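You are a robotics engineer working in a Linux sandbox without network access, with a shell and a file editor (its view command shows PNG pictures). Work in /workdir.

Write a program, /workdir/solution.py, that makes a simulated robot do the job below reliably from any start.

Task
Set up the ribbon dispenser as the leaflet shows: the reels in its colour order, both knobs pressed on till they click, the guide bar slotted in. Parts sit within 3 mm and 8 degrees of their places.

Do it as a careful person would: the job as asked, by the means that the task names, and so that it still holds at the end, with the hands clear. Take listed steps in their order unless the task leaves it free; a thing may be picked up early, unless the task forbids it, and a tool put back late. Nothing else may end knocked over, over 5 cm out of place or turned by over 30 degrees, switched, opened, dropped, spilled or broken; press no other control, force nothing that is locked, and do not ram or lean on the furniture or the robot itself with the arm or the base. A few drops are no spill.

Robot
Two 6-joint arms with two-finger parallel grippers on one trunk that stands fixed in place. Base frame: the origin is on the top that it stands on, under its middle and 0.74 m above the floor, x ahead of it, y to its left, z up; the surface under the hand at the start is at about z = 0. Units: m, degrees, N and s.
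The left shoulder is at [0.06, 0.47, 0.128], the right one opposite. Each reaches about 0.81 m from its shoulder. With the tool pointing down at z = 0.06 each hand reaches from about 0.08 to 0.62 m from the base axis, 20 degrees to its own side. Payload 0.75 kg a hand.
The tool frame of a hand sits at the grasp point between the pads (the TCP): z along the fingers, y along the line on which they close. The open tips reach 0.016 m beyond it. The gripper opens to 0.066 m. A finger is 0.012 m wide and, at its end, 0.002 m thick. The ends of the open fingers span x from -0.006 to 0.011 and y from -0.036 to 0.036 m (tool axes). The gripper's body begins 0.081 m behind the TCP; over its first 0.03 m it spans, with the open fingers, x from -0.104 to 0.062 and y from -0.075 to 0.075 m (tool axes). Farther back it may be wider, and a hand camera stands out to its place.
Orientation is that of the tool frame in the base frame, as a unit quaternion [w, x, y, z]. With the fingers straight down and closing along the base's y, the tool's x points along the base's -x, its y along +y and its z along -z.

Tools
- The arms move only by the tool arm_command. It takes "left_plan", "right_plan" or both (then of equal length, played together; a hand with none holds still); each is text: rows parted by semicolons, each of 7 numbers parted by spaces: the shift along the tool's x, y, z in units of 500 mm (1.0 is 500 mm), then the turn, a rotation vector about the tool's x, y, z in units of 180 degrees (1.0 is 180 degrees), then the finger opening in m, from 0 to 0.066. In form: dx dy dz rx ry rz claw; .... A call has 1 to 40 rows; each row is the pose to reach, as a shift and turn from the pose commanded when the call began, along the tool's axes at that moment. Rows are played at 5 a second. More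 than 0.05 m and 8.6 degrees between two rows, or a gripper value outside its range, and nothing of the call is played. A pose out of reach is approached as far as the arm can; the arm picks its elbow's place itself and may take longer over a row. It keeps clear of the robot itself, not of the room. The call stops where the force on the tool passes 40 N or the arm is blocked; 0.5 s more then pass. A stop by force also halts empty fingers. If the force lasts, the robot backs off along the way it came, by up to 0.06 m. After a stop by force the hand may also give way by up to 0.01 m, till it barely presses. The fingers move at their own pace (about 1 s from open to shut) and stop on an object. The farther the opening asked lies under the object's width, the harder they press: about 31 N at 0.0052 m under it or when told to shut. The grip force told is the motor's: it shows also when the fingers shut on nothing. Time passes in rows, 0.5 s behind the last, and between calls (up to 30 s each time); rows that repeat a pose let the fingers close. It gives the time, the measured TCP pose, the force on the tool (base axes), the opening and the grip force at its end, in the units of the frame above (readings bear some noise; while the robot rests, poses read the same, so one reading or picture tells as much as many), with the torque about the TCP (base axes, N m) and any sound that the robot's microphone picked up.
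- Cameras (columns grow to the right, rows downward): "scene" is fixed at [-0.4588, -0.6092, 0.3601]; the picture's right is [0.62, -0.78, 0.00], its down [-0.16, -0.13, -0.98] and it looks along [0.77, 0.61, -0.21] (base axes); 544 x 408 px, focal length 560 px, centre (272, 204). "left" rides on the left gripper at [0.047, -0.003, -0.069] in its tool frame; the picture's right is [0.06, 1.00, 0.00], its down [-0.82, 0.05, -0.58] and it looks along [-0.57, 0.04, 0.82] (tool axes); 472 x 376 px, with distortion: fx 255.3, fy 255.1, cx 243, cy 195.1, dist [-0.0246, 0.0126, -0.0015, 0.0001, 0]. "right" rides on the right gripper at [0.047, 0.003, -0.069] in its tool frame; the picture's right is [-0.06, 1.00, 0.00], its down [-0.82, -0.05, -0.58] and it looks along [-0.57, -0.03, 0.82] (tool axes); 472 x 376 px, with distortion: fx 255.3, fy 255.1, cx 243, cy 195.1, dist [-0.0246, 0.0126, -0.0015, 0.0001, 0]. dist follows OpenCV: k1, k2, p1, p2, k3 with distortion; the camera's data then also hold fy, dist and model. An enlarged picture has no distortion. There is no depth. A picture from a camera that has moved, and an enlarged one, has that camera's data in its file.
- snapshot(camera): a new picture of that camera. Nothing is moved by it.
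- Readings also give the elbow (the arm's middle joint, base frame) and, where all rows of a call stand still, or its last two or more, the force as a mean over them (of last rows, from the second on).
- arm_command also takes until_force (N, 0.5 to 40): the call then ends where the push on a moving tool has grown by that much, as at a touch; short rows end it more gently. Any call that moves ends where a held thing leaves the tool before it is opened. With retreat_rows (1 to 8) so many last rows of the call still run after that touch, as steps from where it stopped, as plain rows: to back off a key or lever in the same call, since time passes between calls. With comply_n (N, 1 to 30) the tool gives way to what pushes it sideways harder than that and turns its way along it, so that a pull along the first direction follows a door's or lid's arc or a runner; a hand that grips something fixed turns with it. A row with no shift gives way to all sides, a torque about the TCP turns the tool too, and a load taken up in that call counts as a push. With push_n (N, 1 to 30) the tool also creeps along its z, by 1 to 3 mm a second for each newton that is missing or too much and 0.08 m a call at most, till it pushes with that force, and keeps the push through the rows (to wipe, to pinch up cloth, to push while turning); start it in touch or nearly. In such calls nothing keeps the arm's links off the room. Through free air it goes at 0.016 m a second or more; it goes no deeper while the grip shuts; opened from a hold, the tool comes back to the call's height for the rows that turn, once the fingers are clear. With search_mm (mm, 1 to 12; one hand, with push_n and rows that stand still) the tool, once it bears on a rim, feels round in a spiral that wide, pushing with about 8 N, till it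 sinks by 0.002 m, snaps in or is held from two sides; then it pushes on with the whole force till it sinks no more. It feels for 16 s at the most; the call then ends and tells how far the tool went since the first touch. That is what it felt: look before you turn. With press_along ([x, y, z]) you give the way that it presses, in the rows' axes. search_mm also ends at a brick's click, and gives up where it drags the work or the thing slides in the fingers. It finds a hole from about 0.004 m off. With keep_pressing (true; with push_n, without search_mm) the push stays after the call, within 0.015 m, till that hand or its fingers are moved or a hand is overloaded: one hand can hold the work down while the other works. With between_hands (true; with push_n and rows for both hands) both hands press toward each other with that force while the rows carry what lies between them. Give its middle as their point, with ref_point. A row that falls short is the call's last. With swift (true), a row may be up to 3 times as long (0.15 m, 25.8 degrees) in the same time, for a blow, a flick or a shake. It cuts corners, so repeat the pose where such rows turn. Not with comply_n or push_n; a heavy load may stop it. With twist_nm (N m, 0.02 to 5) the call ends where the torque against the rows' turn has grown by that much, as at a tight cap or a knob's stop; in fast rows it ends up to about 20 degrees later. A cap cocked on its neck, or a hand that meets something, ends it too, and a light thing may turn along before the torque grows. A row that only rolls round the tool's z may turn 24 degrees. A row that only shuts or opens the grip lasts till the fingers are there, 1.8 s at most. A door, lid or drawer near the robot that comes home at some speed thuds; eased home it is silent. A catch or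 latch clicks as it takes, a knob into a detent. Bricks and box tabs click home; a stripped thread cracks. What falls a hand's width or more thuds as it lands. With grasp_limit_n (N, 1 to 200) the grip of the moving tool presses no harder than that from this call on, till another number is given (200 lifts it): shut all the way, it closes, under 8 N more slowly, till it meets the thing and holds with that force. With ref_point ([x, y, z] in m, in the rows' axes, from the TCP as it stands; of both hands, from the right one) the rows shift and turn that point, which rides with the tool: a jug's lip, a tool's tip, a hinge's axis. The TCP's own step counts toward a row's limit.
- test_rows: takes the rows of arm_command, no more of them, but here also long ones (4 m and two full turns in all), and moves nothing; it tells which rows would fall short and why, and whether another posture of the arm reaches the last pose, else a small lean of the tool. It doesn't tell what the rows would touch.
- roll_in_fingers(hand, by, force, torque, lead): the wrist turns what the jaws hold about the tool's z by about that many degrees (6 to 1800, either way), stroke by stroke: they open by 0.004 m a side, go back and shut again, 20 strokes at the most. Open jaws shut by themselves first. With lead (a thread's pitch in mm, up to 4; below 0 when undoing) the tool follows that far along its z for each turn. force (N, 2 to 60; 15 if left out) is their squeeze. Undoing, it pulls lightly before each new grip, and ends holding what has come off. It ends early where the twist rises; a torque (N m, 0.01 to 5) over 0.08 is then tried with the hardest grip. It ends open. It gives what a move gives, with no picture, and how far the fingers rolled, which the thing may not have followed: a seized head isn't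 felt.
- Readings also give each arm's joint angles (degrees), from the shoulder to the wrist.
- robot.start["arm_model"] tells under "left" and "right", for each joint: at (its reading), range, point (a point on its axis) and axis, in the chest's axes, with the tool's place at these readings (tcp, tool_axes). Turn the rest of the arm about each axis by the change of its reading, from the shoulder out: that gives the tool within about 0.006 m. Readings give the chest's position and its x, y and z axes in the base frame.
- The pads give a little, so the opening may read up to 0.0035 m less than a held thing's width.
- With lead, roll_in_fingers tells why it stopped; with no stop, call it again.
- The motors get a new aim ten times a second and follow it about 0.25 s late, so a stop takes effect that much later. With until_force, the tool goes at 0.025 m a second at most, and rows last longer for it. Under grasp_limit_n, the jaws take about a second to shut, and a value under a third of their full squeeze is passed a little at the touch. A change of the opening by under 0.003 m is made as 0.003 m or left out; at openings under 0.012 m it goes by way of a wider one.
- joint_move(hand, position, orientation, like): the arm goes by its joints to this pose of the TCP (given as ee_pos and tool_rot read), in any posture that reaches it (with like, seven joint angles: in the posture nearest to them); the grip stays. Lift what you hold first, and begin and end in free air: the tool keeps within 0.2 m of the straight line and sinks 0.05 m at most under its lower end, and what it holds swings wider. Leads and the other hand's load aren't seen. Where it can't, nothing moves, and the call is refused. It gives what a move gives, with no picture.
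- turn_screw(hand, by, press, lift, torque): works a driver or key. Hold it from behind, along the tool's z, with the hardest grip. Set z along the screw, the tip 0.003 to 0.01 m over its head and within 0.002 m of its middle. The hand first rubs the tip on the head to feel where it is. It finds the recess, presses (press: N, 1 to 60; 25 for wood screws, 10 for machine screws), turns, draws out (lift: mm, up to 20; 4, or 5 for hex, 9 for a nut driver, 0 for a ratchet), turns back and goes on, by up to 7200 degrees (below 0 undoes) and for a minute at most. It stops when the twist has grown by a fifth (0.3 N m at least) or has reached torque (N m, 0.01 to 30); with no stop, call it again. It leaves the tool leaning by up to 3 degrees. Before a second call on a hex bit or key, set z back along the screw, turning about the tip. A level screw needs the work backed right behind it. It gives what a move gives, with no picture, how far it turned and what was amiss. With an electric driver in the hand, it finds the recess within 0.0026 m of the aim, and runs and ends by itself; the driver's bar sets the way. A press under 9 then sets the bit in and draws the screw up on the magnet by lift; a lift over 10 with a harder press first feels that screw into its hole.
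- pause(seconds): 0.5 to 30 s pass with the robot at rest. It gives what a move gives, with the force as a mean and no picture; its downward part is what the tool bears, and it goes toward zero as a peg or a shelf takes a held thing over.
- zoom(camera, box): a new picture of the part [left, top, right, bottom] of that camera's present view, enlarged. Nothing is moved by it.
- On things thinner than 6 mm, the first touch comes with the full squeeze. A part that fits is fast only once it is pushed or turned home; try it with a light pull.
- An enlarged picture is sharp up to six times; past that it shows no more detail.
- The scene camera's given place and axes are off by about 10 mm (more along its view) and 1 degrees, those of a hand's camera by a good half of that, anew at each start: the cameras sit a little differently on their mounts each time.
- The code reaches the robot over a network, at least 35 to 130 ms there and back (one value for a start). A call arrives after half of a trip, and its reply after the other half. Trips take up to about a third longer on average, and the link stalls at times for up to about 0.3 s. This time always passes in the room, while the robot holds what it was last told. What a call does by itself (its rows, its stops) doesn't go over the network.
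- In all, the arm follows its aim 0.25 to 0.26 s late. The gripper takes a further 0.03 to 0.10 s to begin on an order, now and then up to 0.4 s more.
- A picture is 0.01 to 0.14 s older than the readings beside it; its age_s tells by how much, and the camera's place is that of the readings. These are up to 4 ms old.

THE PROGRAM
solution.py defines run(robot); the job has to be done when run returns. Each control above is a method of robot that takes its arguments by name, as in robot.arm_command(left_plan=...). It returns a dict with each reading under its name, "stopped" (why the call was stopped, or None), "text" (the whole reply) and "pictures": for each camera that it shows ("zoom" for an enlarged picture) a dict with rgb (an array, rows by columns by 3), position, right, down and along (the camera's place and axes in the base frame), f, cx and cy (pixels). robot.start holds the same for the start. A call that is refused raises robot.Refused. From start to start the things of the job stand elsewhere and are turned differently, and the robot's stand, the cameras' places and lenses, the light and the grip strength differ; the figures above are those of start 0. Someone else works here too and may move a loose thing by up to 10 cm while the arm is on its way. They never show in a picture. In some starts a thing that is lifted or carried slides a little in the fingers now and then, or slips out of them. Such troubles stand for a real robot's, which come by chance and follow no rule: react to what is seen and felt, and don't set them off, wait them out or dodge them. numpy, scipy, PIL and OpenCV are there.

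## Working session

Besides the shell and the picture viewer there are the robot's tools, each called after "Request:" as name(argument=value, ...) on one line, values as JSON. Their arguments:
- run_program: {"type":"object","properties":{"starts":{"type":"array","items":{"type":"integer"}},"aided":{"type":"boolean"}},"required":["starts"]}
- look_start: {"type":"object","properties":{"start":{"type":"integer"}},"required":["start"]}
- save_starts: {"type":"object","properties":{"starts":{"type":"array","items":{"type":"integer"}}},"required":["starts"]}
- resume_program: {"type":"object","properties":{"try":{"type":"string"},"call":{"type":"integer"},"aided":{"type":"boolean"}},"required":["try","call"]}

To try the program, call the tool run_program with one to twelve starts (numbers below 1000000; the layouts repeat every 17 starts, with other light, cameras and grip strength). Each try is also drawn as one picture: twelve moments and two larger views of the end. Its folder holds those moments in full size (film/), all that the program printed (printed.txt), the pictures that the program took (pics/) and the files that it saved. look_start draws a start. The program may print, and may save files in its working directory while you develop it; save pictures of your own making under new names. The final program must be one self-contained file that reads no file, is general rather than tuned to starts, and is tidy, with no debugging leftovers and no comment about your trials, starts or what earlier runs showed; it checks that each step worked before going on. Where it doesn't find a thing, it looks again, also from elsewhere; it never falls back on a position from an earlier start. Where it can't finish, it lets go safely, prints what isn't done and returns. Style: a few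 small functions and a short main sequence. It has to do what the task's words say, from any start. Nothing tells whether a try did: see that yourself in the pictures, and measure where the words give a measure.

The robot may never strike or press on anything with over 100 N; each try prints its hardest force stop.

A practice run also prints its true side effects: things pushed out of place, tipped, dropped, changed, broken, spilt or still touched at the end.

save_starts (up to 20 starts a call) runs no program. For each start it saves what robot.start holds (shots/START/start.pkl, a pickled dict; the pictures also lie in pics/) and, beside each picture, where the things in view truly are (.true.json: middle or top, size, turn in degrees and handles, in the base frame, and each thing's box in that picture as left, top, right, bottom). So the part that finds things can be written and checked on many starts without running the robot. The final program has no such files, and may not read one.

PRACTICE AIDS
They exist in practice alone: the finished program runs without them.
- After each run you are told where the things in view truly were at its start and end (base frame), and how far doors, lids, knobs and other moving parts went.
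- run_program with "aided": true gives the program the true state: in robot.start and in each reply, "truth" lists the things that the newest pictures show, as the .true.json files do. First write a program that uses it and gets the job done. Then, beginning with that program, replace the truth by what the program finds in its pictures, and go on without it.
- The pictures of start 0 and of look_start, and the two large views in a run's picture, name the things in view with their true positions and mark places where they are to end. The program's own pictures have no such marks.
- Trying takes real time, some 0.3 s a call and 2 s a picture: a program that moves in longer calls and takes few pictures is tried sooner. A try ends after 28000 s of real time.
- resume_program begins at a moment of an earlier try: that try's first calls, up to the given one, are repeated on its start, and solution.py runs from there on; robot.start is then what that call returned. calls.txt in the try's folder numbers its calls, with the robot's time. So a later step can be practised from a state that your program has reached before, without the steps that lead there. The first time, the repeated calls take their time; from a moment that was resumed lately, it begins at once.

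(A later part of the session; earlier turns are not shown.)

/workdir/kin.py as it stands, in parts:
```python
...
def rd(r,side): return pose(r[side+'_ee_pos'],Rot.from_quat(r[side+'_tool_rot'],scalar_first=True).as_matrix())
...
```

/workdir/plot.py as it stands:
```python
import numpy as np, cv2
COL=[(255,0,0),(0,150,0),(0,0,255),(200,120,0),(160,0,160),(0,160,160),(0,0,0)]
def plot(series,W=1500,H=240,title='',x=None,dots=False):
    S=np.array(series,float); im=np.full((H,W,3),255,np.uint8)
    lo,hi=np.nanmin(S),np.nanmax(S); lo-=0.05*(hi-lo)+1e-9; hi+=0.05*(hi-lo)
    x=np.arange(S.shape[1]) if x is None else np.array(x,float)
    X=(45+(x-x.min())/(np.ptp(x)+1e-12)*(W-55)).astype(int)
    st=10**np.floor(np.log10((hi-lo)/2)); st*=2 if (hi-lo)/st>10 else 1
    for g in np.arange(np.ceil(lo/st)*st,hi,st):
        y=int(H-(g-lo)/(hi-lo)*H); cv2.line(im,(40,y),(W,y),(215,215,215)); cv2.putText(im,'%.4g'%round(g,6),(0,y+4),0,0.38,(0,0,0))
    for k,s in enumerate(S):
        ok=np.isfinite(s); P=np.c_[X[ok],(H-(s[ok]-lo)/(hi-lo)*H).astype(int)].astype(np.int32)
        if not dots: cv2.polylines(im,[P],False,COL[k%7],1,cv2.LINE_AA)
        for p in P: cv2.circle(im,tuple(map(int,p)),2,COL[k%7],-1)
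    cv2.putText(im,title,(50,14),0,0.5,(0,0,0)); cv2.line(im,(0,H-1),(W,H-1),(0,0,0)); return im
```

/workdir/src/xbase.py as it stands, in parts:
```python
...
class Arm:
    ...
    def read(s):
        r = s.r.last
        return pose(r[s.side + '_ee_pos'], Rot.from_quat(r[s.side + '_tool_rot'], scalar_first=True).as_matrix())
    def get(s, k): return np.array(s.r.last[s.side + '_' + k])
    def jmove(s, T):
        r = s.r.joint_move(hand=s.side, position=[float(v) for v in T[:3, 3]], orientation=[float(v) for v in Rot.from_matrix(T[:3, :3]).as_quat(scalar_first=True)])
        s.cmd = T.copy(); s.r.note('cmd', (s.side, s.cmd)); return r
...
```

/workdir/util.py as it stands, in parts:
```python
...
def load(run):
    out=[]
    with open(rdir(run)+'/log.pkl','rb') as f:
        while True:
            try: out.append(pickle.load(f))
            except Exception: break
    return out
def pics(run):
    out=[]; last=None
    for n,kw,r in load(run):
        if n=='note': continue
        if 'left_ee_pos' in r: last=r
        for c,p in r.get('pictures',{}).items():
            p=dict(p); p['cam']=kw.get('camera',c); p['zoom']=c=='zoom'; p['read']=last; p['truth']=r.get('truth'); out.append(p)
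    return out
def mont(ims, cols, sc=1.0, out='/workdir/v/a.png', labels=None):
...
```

View /workdir/v/a.png

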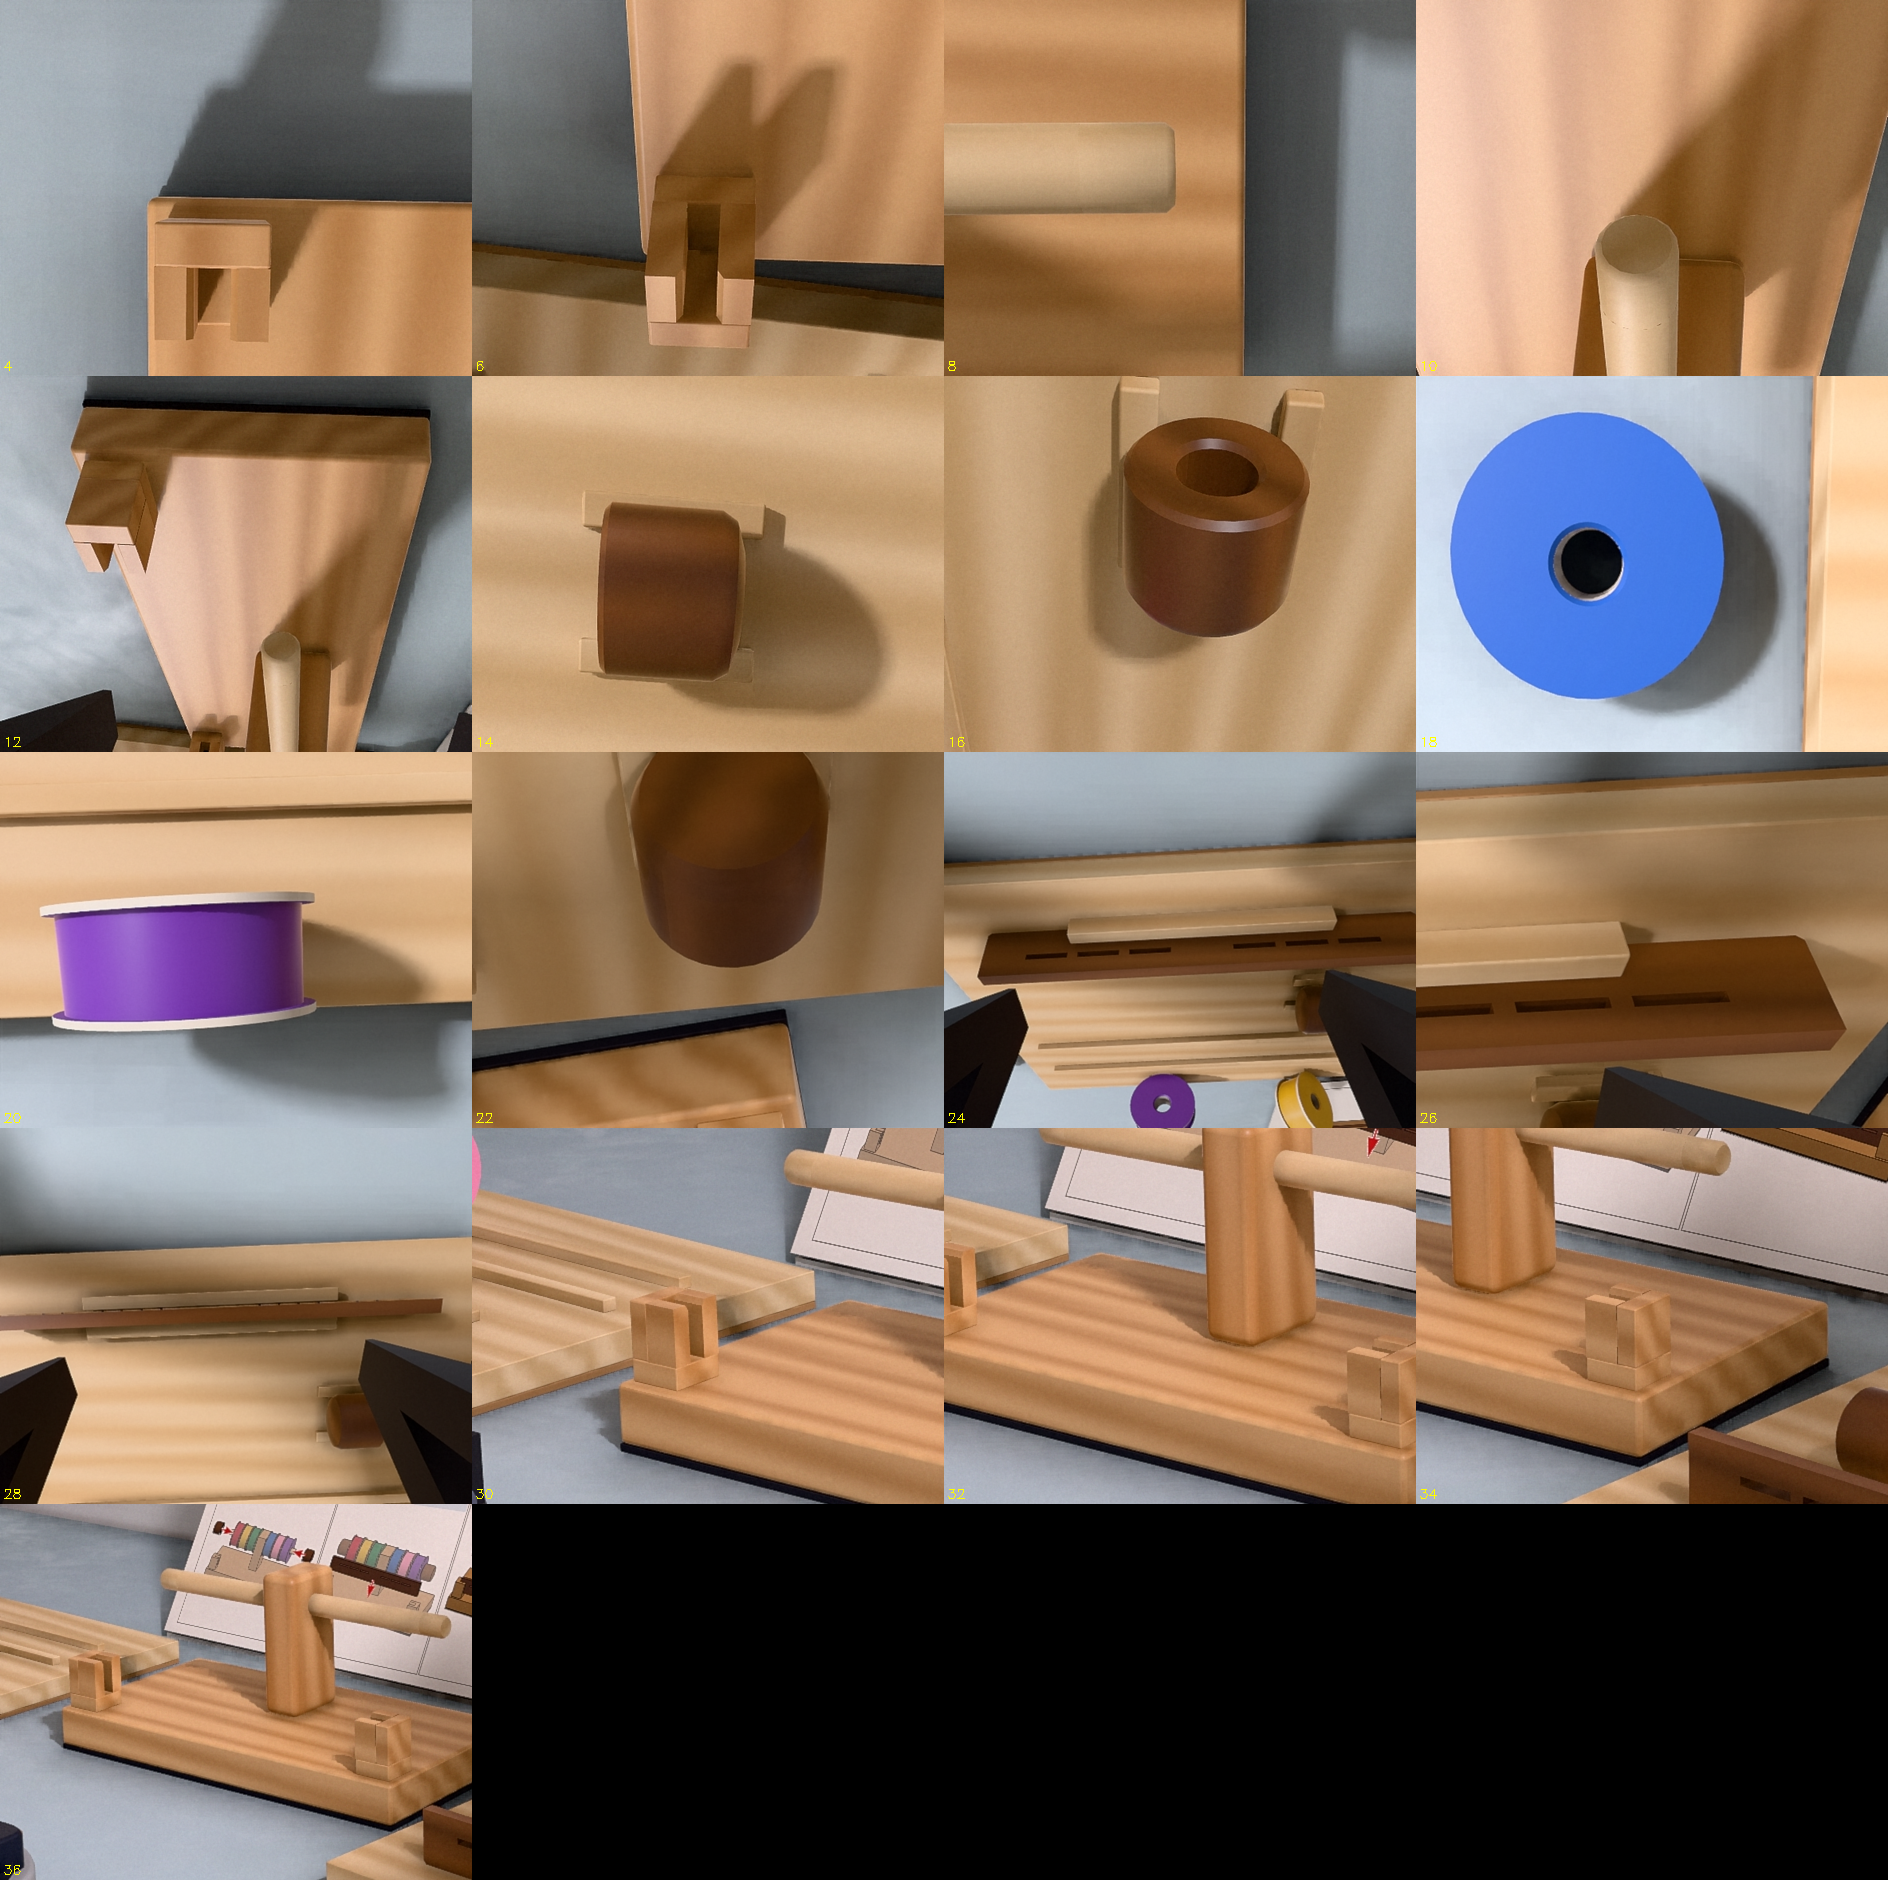

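```bash
cd /workdir
cat > src/a_geom.py <<'E'
import cv2
import numpy as np
from scipy.ndimage import gaussian_filter1d
from scipy.spatial import ConvexHull
from scipy.spatial.transform import Rotation

MM, DEG = 1e-3, np.pi / 180
X, Y, Z = np.eye(3)


# ---------------------------------------------------------------- geometry

def unit(v):
    return v / (np.linalg.norm(v, axis=-1, keepdims=True) + 1e-12)


def turn(rotvec):
    return cv2.Rodrigues(np.asarray(rotvec, float))[0]


def rotvec(R):
    return Rotation.from_matrix(R).as_rotvec()


def pose(place=(0, 0, 0), R=np.eye(3)):
    T = np.eye(4)
    T[:3, :3], T[:3, 3] = R, place
    return T


def inv(T):
    return pose(-T[:3, :3].T @ T[:3, 3], T[:3, :3].T)


def apply(T, points):
    return np.asarray(points) @ T[:3, :3].T + T[:3, 3]


def nudged(T, step):
    """T shifted by step[:3] and turned about its own origin by step[3:], in the outer axes."""
    return pose(T[:3, 3] + step[:3], turn(step[3:]) @ T[:3, :3] if len(step) > 3 else T[:3, :3])


def gap(A, B):
    """The step that nudges A onto B."""
    return np.r_[B[:3, 3] - A[:3, 3], rotvec(B[:3, :3] @ A[:3, :3].T)]


class Solid:
    """A convex solid. Its tone is 1 where it has the colour by which its thing is known, 0 where not."""

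    def __init__(self, points, tone=1.0):
        hull = ConvexHull(points)
        self.points, self.tone = hull.points, tone
        self.planes = np.unique(hull.equations.round(7), axis=0)
        face, corner = np.nonzero(hull.neighbors > np.arange(len(hull.neighbors))[:, None])
        normals = hull.equations[np.c_[face, hull.neighbors[face, corner]], :3]
        ends = hull.points[hull.simplices[face[:, None], (corner[:, None] + [1, 2]) % 3]]
        bend = (normals[:, 0] * normals[:, 1]).sum(1)
        real = bend < 0.9999
        self.ends, self.normals, self.sharp = ends[real], normals[real], bend[real] < 0.6

    def edges(self, eye):
        facing = np.einsum('ijk,ik->ij', self.normals, eye - self.ends[:, 0]) > 0
        return self.ends[(facing[:, 0] != facing[:, 1]) | (self.sharp & facing[:, 0])]

    def hit(self, eye, rays):
        """How many ray lengths from the eye each ray enters the solid; inf if it misses."""
        slope = rays @ self.planes[:, :3].T + 1e-15
        t = -(self.planes @ np.r_[eye, 1]) / slope
        enter, leave = np.where(slope < 0, t, 0).max(1), np.where(slope > 0, t, np.inf).min(1)
        return np.where(enter < leave, enter, np.inf)


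def box(x, y, z, bevel=0.0, tone=1.0):
    """A box from its spans in mm."""
    corners = np.array([(a, b, c) for a in x for b in y for c in z], float)
    inward = np.sign(corners.mean(0) - corners) * bevel
    return Solid(np.vstack([corners + inward * (1 - axis) for axis in (X, Y, Z)]) * MM, tone)


def lathe(profile, y=0.0, z=0.0, tone=1.0):
    """A round solid along x from (x, radius) pairs in mm."""
    angles = np.linspace(0, 2 * np.pi, 40, endpoint=False)
    return Solid(np.array([(x, y + r * np.cos(a), z + r * np.sin(a)) for x, r in profile for a in angles]) * MM, tone)
E
cat > src/b_view.py <<'E'


# ---------------------------------------------------------------- fitting shapes to pictures

class View:
    """A picture and its camera. blinds are (pose, solid) pairs that stand in the way."""

    def __init__(self, picture, camera=None, blinds=()):
        if camera is None:
            axes = np.c_[picture['right'], picture['down'], picture['along']]
            camera = pose(picture['position'], turn(rotvec(axes)))
        self.camera, self.eye, self.blinds = camera, camera[:3, 3], list(blinds)
        self.focal = np.array([picture['f'], picture.get('fy', picture['f'])])
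        self.centre = np.array([picture['cx'], picture['cy']]) - 0.5
        self.dist = np.array(picture.get('dist', np.zeros(5)), float)
        self.rgb = cv2.GaussianBlur(picture['rgb'].astype(np.float32), (0, 0), 0.6)
        self.size = np.array(self.rgb.shape[1::-1])

    def project(self, points):
        p = apply(inv(self.camera), points)
        x, y = (np.clip(p[..., i] / np.maximum(p[..., 2], 1e-4), -2, 2) for i in (0, 1))
        k1, k2, p1, p2, k3 = self.dist
        r2 = x * x + y * y
        k = 1 + r2 * (k1 + r2 * (k2 + r2 * k3)) + 2 * p1 * y + 2 * p2 * x
        return np.stack([x * k + p2 * r2, y * k + p1 * r2], -1) * self.focal + self.centre

    def rays(self, pixels):
        ideal = (np.asarray(pixels, float).reshape(-1, 1, 2) - self.centre) / self.focal
        ideal = cv2.undistortPoints(ideal, np.eye(3), self.dist)[:, 0]
        return unit(np.c_[ideal, np.ones(len(ideal))] @ self.camera[:3, :3].T)

    def on_level(self, pixels, height):
        rays = self.rays(pixels)
        return self.eye + rays * (height - self.eye[2]) / np.minimum(rays[:, 2:], -1e-3)

    def shows(self, points, border=3):
        pixels = self.project(points)
        seen = ((pixels > border) & (pixels < self.size - 1 - border)).all(-1)
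        for T, solid in self.blinds:
            eye = apply(inv(T), self.eye)
            seen &= solid.hit(eye, apply(inv(T), points) - eye) > 1
        return seen


def sample(image, pixels):
    return cv2.remap(image, pixels.astype(np.float32), None, cv2.INTER_LINEAR, borderMode=cv2.BORDER_REPLICATE)


def outline(view, solids, T, count=500):
    """Visible edge points of the solids at pose T, their normals in the picture and the step in tone there."""
    eye = apply(inv(T), view.eye)
    ends = np.vstack([s.edges(eye) for s in solids])
    run = np.r_[0, np.cumsum(np.linalg.norm(np.diff(unit(ends - eye), axis=1)[:, 0], axis=1))]
    at = np.interp((np.arange(count) + 0.5) / count * run[-1], run, np.arange(len(run)))
    along = np.diff(ends, axis=1)[at.astype(int), 0]
    points = ends[at.astype(int), 0] + along * (at % 1)[:, None]
    keep = view.shows(apply(T, points))
    points, along, rays = points[keep], unit(along[keep]), points[keep] - eye
    across = unit(np.cross(rays, along)) * 0.4 * MM
    hits = np.array([s.hit(eye, np.vstack([rays, rays + across, rays - across])) for s in solids])
    tones = np.where(np.isfinite(hits.min(0)), np.array([s.tone for s in solids])[hits.argmin(0)], 0).reshape(3, -1)
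    keep = hits.min(0)[:len(rays)] > 1 - 0.3 * MM / np.linalg.norm(rays, axis=1)
    here, ahead, aside = (view.project(apply(T, points + d)) for d in (0, along * MM, across))
    normals = unit(ahead - here)[:, ::-1] * [1, -1]
    normals *= np.sign(((aside - here) * normals).sum(1, keepdims=True))
    return apply(T, points[keep]), normals[keep], (tones[1] - tones[2])[keep]


def edge_strengths(view, tone, pixels, normals, steps, reach):
    """For each edge point, how well the picture shows such an edge at each half pixel along its normal."""
    offsets = np.arange(-2 * reach, 2 * reach + 1) / 2
    lines = pixels[:, None] + normals[:, None] * offsets[:, None]
    sideways = normals[:, None, ::-1] * [1, -1]
    shade = np.log(view.rgb + 12) @ np.array([[0.2, 1.5, 0], [0.2, -1.5, 1], [0.2, 0, -1]], np.float32)
    layers = np.dstack([tone, shade]).astype(np.float32)
    slopes = gaussian_filter1d(sum(sample(layers, lines + k * sideways) for k in (-1.5, 0, 1.5)), 1.5, axis=1, order=1)
    known = np.abs(steps)[:, None] > 0.9
    strength = np.where(known, np.maximum(slopes[..., 0] * steps[:, None], 0) / 0.25, np.linalg.norm(slopes[..., 1:], axis=2) / 0.08)
    return offsets, strength ** 2 / (1 + strength ** 2) * np.where(np.abs(steps)[:, None] > 0.1, 1, 0.5)


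def best_step(offsets, strengths, J, start):
    """Random search for the step, in units of the prior's spread, that lays most edge points on edges."""
    rng = np.random.default_rng(0)
    rows, blur = np.arange(len(J)), offsets[-1] / 4
    steps = np.vstack([np.zeros(J.shape[1]), start + rng.normal(size=(1500, J.shape[1]))])
    while blur > 0.6:
        table = gaussian_filter1d(cv2.dilate(strengths, np.ones((1, 2 * int(blur) + 1))), blur, axis=1, mode='constant')
        table[:, [0, -1]] = 0
        columns = np.clip(np.rint(2 * (steps @ J.T - offsets[0])), 0, len(offsets) - 1).astype(int)
        score = table[rows, columns].mean(1) - 0.002 * ((steps - start) ** 2).sum(1)
        best = steps[np.argsort(-score)[:30]]
        scatter = np.linalg.cholesky(np.linalg.inv(J.T @ J / len(J) * (2.5 / blur) ** 2 + 6 * np.eye(J.shape[1])))
        steps = np.vstack([best, np.repeat(best, 15, 0) + rng.normal(size=(450, J.shape[1])) @ scatter.T])
        blur *= 0.75
    return steps[0]


def fit(view, solids, tone, guess, spread):
    """Lay the solids' edges on those of the picture. spread (6 x n) spans the likely nudges of the guess.

    Returns the pose and the share of its edges that the picture bears out."""
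    state, quality = np.zeros(spread.shape[1]), 0.0
    for stage in range(5):
        T = nudged(guess, spread @ state)
        points, normals, steps = outline(view, solids, T)
        if len(points) < 25:
            return guess, 0.0
        pixels = view.project(points)
        moves = spread.T[:, None, :3] + np.cross(spread.T[:, None, 3:], points - T[:3, 3])
        J = ((view.project(points + 0.01 * moves) - pixels) * normals).sum(2).T / 0.01
        reach = int(np.clip(2.5 * np.median(np.linalg.norm(J, axis=1)), 4, (40, 8, 4, 4, 4)[stage]))
        offsets, strengths = edge_strengths(view, tone, pixels, normals, steps, reach)
        if stage < 2:
            state += best_step(offsets, strengths, J, -state)
            continue
        near = strengths * np.exp(-0.5 * (offsets / 2.5) ** 2)
        near[:, 1:-1] *= (strengths[:, 1:-1] >= strengths[:, 2:]) & (strengths[:, 1:-1] >= strengths[:, :-2])
        peak, rows = near[:, 1:-1].argmax(1) + 1, np.arange(len(J))
        a, b, c = (strengths[rows, peak + k] for k in (-1, 0, 1))
        miss = offsets[peak] + np.clip(0.25 * (c - a) / np.maximum(2 * b - a - c, 1e-6), -0.25, 0.25)
        step = np.zeros_like(state)
        for _ in range(6):
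            weight = b / (1 + ((miss - J @ step) / 0.8) ** 2) ** 2
            step = np.linalg.solve(J.T * weight @ J + np.eye(len(state)), J.T @ (weight * miss) - state)
        state, quality = state + step, np.mean(b * (np.abs(miss - J @ step) < 1.2))
    return nudged(guess, spread @ state), quality


def spread(shift, angle):
    """Likely nudges from a shift in mm and an angle in degrees, each one number or one per axis."""
    return np.diag(np.r_[np.ones(3) * shift * MM, np.ones(3) * angle * DEG])


def ramp(value, low, high):
    return np.clip((value - low) / (high - low), 0, 1)


def woodiness(view):
    red, _, blue = cv2.split(view.rgb)
    return ramp((red - blue) / (red + blue + 20), -0.08, 0.35)
E
cat > dv.py <<'E'
import glob
from util import *
for f in sorted(glob.glob('/workdir/src/[a-w]_*.py')): exec(compile(open(f).read(),f,'exec'))
def draw(view, solids, T, im=None, sc=1):
    if im is None: im=cv2.resize(np.clip(view.rgb,0,255).astype(np.uint8),None,fx=sc,fy=sc,interpolation=cv2.INTER_CUBIC)
    P,N,S=outline(view,solids,T)
    for u,s in zip(view.project(P),S):
        cv2.circle(im,tuple(np.rint(((u+.5)*sc-.5)*16).astype(int)),12,(0,255,0) if abs(s)>.9 else (255,0,255),-1,cv2.LINE_AA,4)
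    return im
def thing(p,name): return [t for t in p['truth'] if name in t['name']]
E
cat > t1.py <<'E'
from dv import *
def stand(zt=22,ry=20,rz=85,rr=6,rl=95,px=10,py=16,bx0=88,bx1=109,by=-45,bw=10,bz=52,zb=3,W=58,Lx=112,pz=102):
    S=[box((-Lx,Lx),(-W,W),(zb,zt),0.8),box((-px,px),(ry-py,ry+py),(zt-3,pz),1.5),lathe([(-rl,rr-1),(-rl+1,rr),(rl-1,rr),(rl,rr-1)],ry,rz,0.5)]
    for s in (-1,1): S.append(box((s*bx0,s*bx1),(by-bw,by+bw),(zt,bz)))
    return S
if __name__=='__main__':
    P=pics(4); S=stand(); T0=pose([0.293,0.0515,0],turn(Z*-88*DEG)); ims=[]
    import time
    for i in [52,53,54,56,57,58]:
        v=View(P[i]); t=time.time(); T,q=fit(v,S,woodiness(v),T0,spread(8,3)); print(q,gap(T0,T)/np.r_[[MM]*3,[DEG]*3],time.time()-t)
        ims.append(draw(v,S,T,sc=1.3))
    mont(ims,3)
E
python3 t1.py
```

```text
0.28293104910581607 [  1.1488 -10.196   -0.7911  -2.043    3.4138   1.3046] 0.07965826988220215
0.382673279486004 [  3.4658 -10.6547  -4.2045  -0.8013  -4.2041   0.8169] 0.06028032302856445
0.37366829443619337 [  2.2601 -12.6461  -6.9198  -0.2313  -5.6914   1.2488] 0.06541132926940918
0.39580018584544713 [ -0.9513 -16.0535  -3.2614  -2.678   -5.6222   0.3015] 0.06119585037231445
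0.4134020205224435 [-2.258   1.3855 -0.1853 -2.3344 -5.4764  0.9742] 0.04651355743408203
0.3251795172874703 [ -5.3898 -17.7612  -1.254   -3.1133  -5.0774   0.0655] 0.06587576866149902
```

View /workdir/v/a.png

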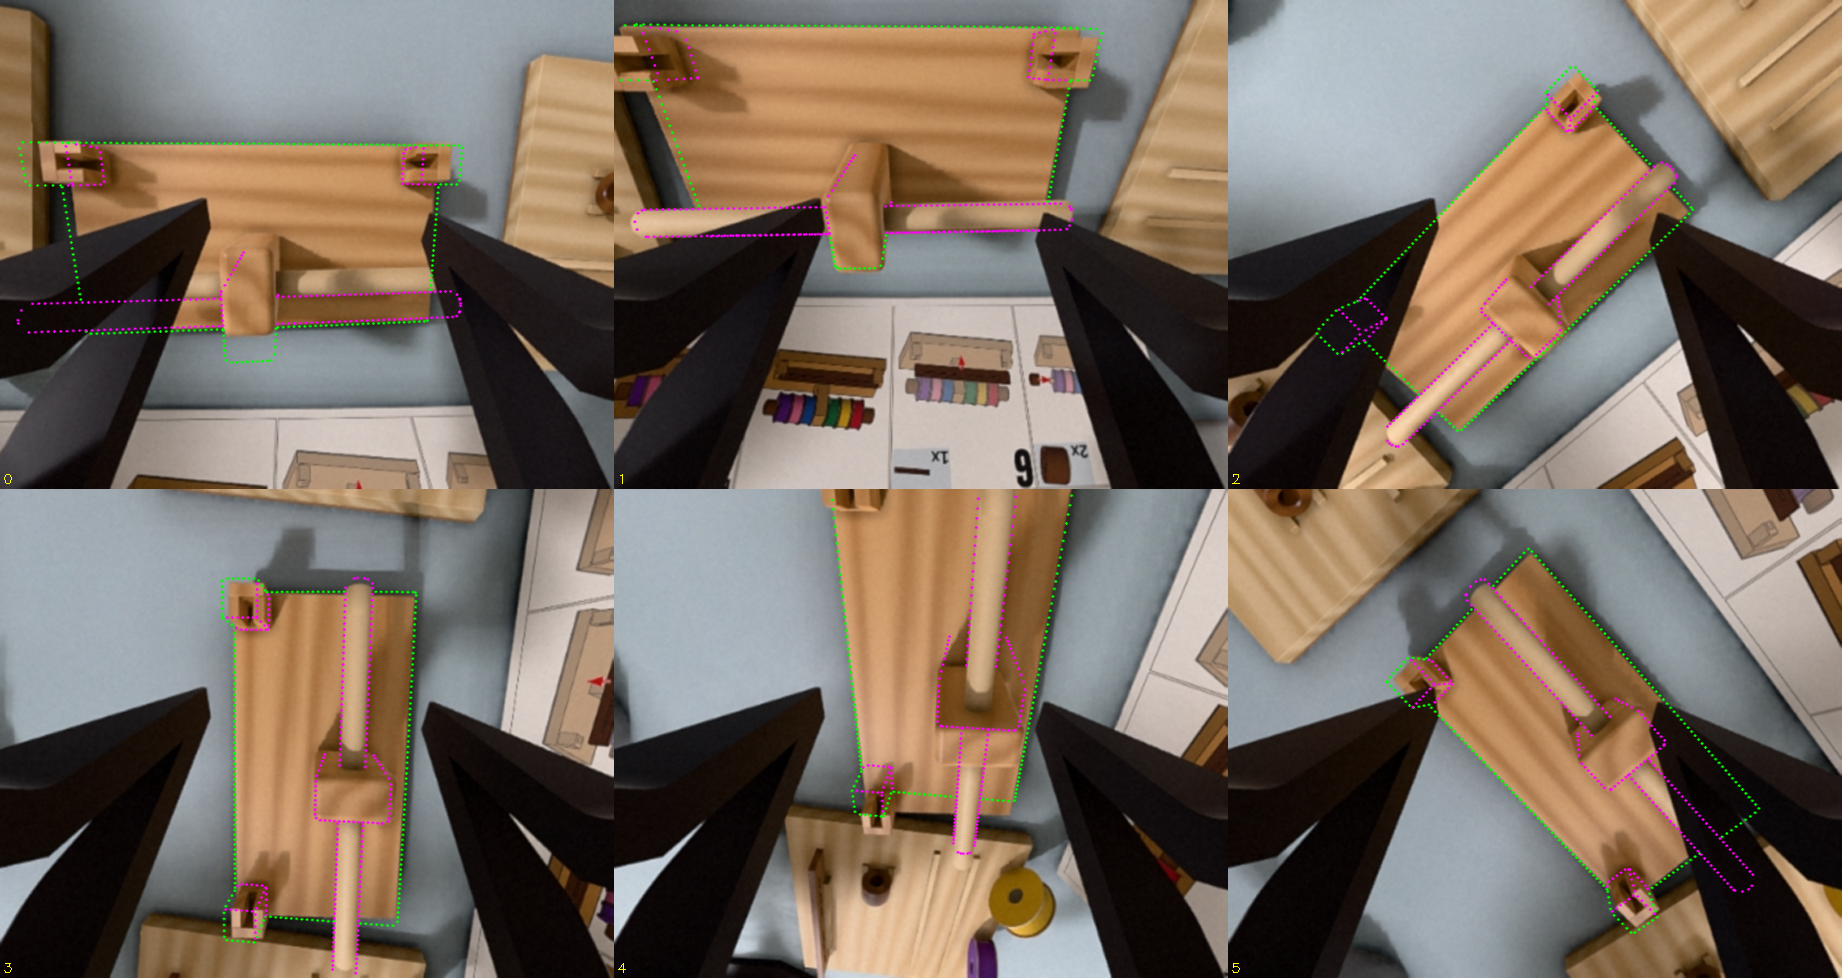

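```bash
cd /workdir; python3 -c "
from util import *
P=pics(4)
g=lambda im:(255*(im/255.)**0.5).astype(np.uint8)
def grid(im,sc):
    im=cv2.resize(g(im),None,fx=sc,fy=sc,interpolation=cv2.INTER_CUBIC); return im
mont([grid(P[66]['rgb'][120:],2),grid(P[69]['rgb'][120:],2),grid(P[77]['rgb'][200:408,120:460],2.5),grid(P[80]['rgb'][170:408,150:500],2.15)],2)"
```

```text
(no output)
```

View /workdir/v/a.png

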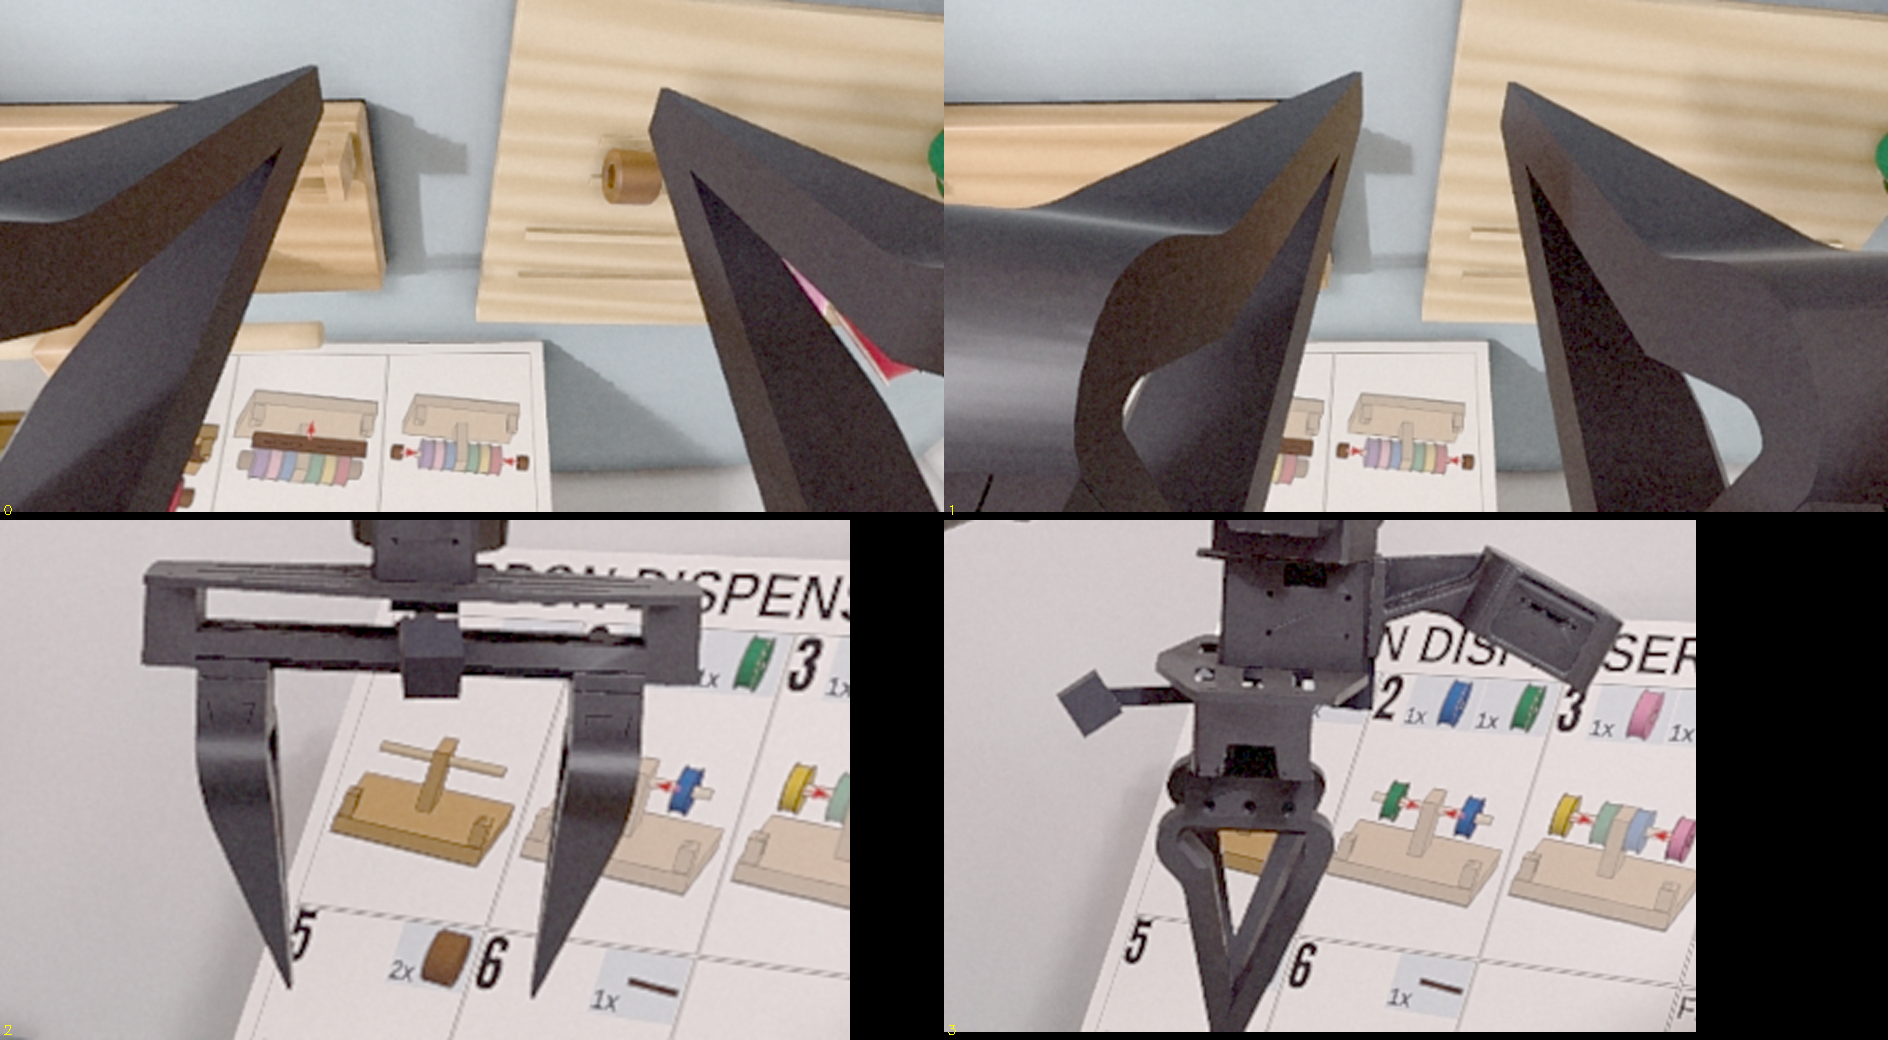

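```bash
cd /workdir; cat > shapefit.py <<'E'
from dv import *
from scipy.spatial import cKDTree
def measure(v,S,tone,T,reach=3):
    P,N,St=outline(v,S,T,700); U=v.project(P); off,st=edge_strengths(v,tone,U,N,St,reach)
    pk=st[:,1:-1].argmax(1)+1; r=np.arange(len(P)); a,b,c=(st[r,pk+k] for k in(-1,0,1))
    miss=off[pk]+np.clip(.25*(c-a)/np.maximum(2*b-a-c,1e-6),-.25,.25); return P,U,N,miss,b*(b>=a)*(b>=c)
def shape_step(items,model,par,free,sig,reach=3,rob=1.0):
    """items: list of dict(views=[(view,tone,kw)],T,T0,spread)"""
    n=len(free); H=np.eye(n)/sig**2; g=np.zeros(n); keep=[]; res=[]; cache={}
    def M(kw,k=None):
        key=(str(kw),k)
        if key not in cache: cache[key]=model(**{**par,**({k:par[k]+0.1} if k else {})},**kw)
        return cache[key]
    for it in items:
        Js=[];Jp=[];ms=[];ws=[];T=it['T'];sp=it['spread']
        for v,tone,kw in it['views']:
            k=v.focal[0]/np.linalg.norm(v.eye-T[:3,3])/2000; k=float(np.clip(k,1,3))
            P,U,N,miss,b=measure(v,M(kw),tone,T,int(reach*k))
            mv=sp.T[:,None,:3]+np.cross(sp.T[:,None,3:],P-T[:3,3]); Jp.append(((v.project(P+.01*mv)-U)*N).sum(2).T/.01/k)
            J=[]
            for f in free:
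                P2,N2,_=outline(v,M(kw,f),T,1500); j=cKDTree(np.c_[P2,np.abs(N2)*.003]).query(np.c_[P,np.abs(N)*.003])[1]
                d=((v.project(P2[j])-U)*N2[j]).sum(1)*np.sign((N2[j]*N).sum(1))/0.1; d[np.abs(d)>1.5*v.focal[0]/np.linalg.norm(P-v.eye,axis=1)*2e-3]=0; J.append(d/k)
            Js.append(np.array(J).T); ms.append(miss/k); ws.append(b/(1+(miss/k/rob)**2)**2)
        Js,Jp,m,w=np.vstack(Js),np.vstack(Jp),np.concatenate(ms),np.concatenate(ws)
        s=np.linalg.lstsq(sp,gap(it['T0'],T),rcond=None)[0]
        A=np.linalg.inv(Jp.T*w@Jp+np.eye(len(s))); B=Js.T*w@Jp; gp=Jp.T@(w*m)-s
        H+=Js.T*w@Js-B@A@B.T; g+=Js.T@(w*m)-B@A@gp; keep.append((A,B,gp)); res.append(w.mean())
    d=np.linalg.solve(H,g)
    for it,(A,B,gp) in zip(items,keep): it['T']=nudged(it['T'],it['spread']@(A@(gp-B.T@d)))
    for f,x in zip(free,d): par[f]+=x
    return np.array(res)
U6=np.r_[[MM]*3,[DEG]*3]
E
cat > t2.py <<'E'
from shapefit import *
from kin import rd
def fingers(w,a0,a1,y0,t0,b0,b1,y1,t1):
    return [Solid(np.array([(x,s*(w/2+y),16) for x in(a0,a1) for y in(y0,t0)]+[(x,s*(w/2+y),-22) for x in(b0,b1) for y in(y1,t1)])*MM) for s in(-1,1)]
def dark(v):
    return 1-ramp(v.rgb.max(2),45,110)
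par=dict(a0=-4.,a1=4.,y0=0.,t0=1.,b0=-14.,b1=14.,y1=2.,t1=16.)
def mk(p,r,side):
    v=View(p); mount=inv(rd(r,side))@v.camera
    v=View(p,mount,[(pose(),box((-30,30),(-80,80),(-40,-19.5)))]); 
    v.blinds=[]; sh=v.shows; v.shows=lambda P,border=3: sh(P,border)&(P[:,2]>-0.013)
    return v,dark(v),dict(w=round(r[side+'_gripper_width']*1000))
if __name__=='__main__':
    items=[]
    for s in range(17):
        d=pickle.load(open(f'shots/{s}/start.pkl','rb'))
        for side in('left','right'):
            items.append(dict(views=[mk(d['pictures'][side],d,side)],T=pose(),T0=pose(),spread=spread(4,0.5)))
            if s<3: print(items[-1]['views'][0][0].camera[:3].ravel(), d['pictures'][side]['cx'])
    P=pics(4); items[0]['views']+=[mk(P[i],P[i]['read'],'left') for i in range(66,71)]
    for k in range(12):
        if k in(0,4,7):
            for it in items:
                v,t,kw=it['views'][0]; it['T'],q=fit(v,fingers(**par,**kw),t,pose(),it['spread'])
        r=shape_step(items,fingers,par,list(par),1.0,6 if k<4 else 3,3 if k<4 else 1); print(r.mean(),{k:round(float(v),2) for k,v in par.items()})
    G=np.array([gap(pose(),it['T'])/U6 for it in items]); print(np.c_[G,r].round(1)[:12]); print(G.mean(0),G.std(0),r.min())
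    mont([draw(it['views'][0][0],fingers(**par,w=66),it['T'],sc=1.3)[130:] for it in items[:6]],3)
E
python3 t2.py
```

```text
[ 0.0601 -0.8169 -0.5736  0.0474  0.9982  0.05    0.0334 -0.0028  0.0014 -0.5746  0.8184 -0.0685] 243.0
[-0.0605 -0.8164 -0.5743  0.0482  0.9982 -0.0487 -0.036   0.0032  0.0014 -0.5754  0.8178 -0.0692] 243.0
[ 0.061  -0.8167 -0.5739  0.0466  0.9981  0.0511  0.0333 -0.0025  0.0021 -0.5748  0.8183 -0.0688] 243.0
[-0.0591 -0.8165 -0.5743  0.0457  0.9983 -0.0477 -0.0349  0.003   0.0011 -0.5754  0.8179 -0.0688] 243.0
[ 0.0592 -0.8168 -0.5739  0.0466  0.9982  0.0489  0.0333 -0.0028  0.0009 -0.5749  0.8183 -0.0685] 243.0
[-0.0609 -0.816  -0.5748  0.0462  0.9981 -0.0489 -0.0363  0.0022  0.0015 -0.576   0.8175 -0.0691] 243.0
0.5621744263721827 {'a0': -4.24, 'a1': 6.2, 'y0': 0.85, 't0': 0.07, 'b0': -14.44, 'b1': 14.19, 'y1': 2.67, 't1': 16.22}
0.5578552814321036 {'a0': -4.01, 'a1': 6.89, 'y0': -0.38, 't0': 0.91, 'b0': -14.07, 'b1': 14.61, 'y1': 2.84, 't1': 16.31}
0.4756101684071936 {'a0': -3.69, 'a1': 7.25, 'y0': 0.96, 't0': -0.27, 'b0': -13.73, 'b1': 14.95, 'y1': 2.91, 't1': 16.38}
0.4791095230386977 {'a0': -3.43, 'a1': 7.52, 'y0': -0.26, 't0': 0.98, 'b0': -13.39, 'b1': 15.24, 'y1': 2.89, 't1': 16.32}
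0.5512131606196533 {'a0': -2.32, 'a1': 8.03, 'y0': 0.24, 't0': 1.18, 'b0': -14.41, 'b1': 15.61, 'y1': 3.49, 't1': 18.0}
0.5978634354642997 {'a0': -2.06, 'a1': 8.14, 'y0': 0.36, 't0': 1.17, 'b0': -14.65, 'b1': 15.64, 'y1': 3.63, 't1': 18.37}
0.5975652740349019 {'a0': -2.01, 'a1': 8.19, 'y0': 0.4, 't0': 1.11, 'b0': -14.66, 'b1': 15.63, 'y1': 3.66, 't1': 18.49}
0.6098996346991485 {'a0': -1.98, 'a1': 8.22, 'y0': 0.4, 't0': 1.04, 'b0': -14.7, 'b1': 15.63, 'y1': 3.68, 't1': 18.57}
0.608080218323087 {'a0': -1.93, 'a1': 8.29, 'y0': 0.41, 't0': 0.97, 'b0': -14.64, 'b1': 15.66, 'y1': 3.68, 't1': 18.61}
0.6066233538758375 {'a0': -1.93, 'a1': 8.32, 'y0': 0.42, 't0': 0.89, 'b0': -14.62, 'b1': 15.66, 'y1': 3.68, 't1': 18.64}
0.6056334234338845 {'a0': -1.92, 'a1': 8.36, 'y0': 0.42, 't0': 0.81, 'b0': -14.59, 'b1': 15.66, 'y1': 3.67, 't1': 18.67}
0.6054754297810402 {'a0': -1.9, 'a1': 8.39, 'y0': 0.43, 't0': 0.75, 'b0': -14.56, 'b1': 15.67, 'y1': 3.67, 't1': 18.7}
[[ -5.8   0.8   4.7  -0.2  -0.1   0.5   0.6]
 [  4.7  -1.2 -10.3   0.2   0.1  -0.1   0.7]
 [ -5.4   7.1  -1.   -0.5   0.    0.3   0.6]
 [ -2.3   0.4   4.8  -0.3  -0.9   0.1   0.7]
 [  2.5   2.9   6.4   0.2   0.3   0.2   0.7]
 [ -8.   -6.5   1.8  -0.3  -0.    0.3   0.7]
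 [ -0.   -2.3   2.6  -0.1   0.2   0.1   0.7]
 [  5.   -2.6   2.9   0.1   0.4   0.    0.7]
 [  3.1   5.9   5.9  -0.1  -0.3   0.1   0.6]
 [  1.2  -2.5   2.8   0.1  -0.1  -0.3   0.7]
 [ 11.8  -5.2  -8.8   0.2   0.3  -0.2   0.6]
 [  2.3   2.1  -1.9  -0.2  -0.1   0.2   0.7]]
[ 0.1203 -0.0996  0.1099 -0.0468 -0.0001 -0.0075] [5.1225 3.4817 6.0997 0.2352 0.2902 0.256 ] 0.344889260281191
```

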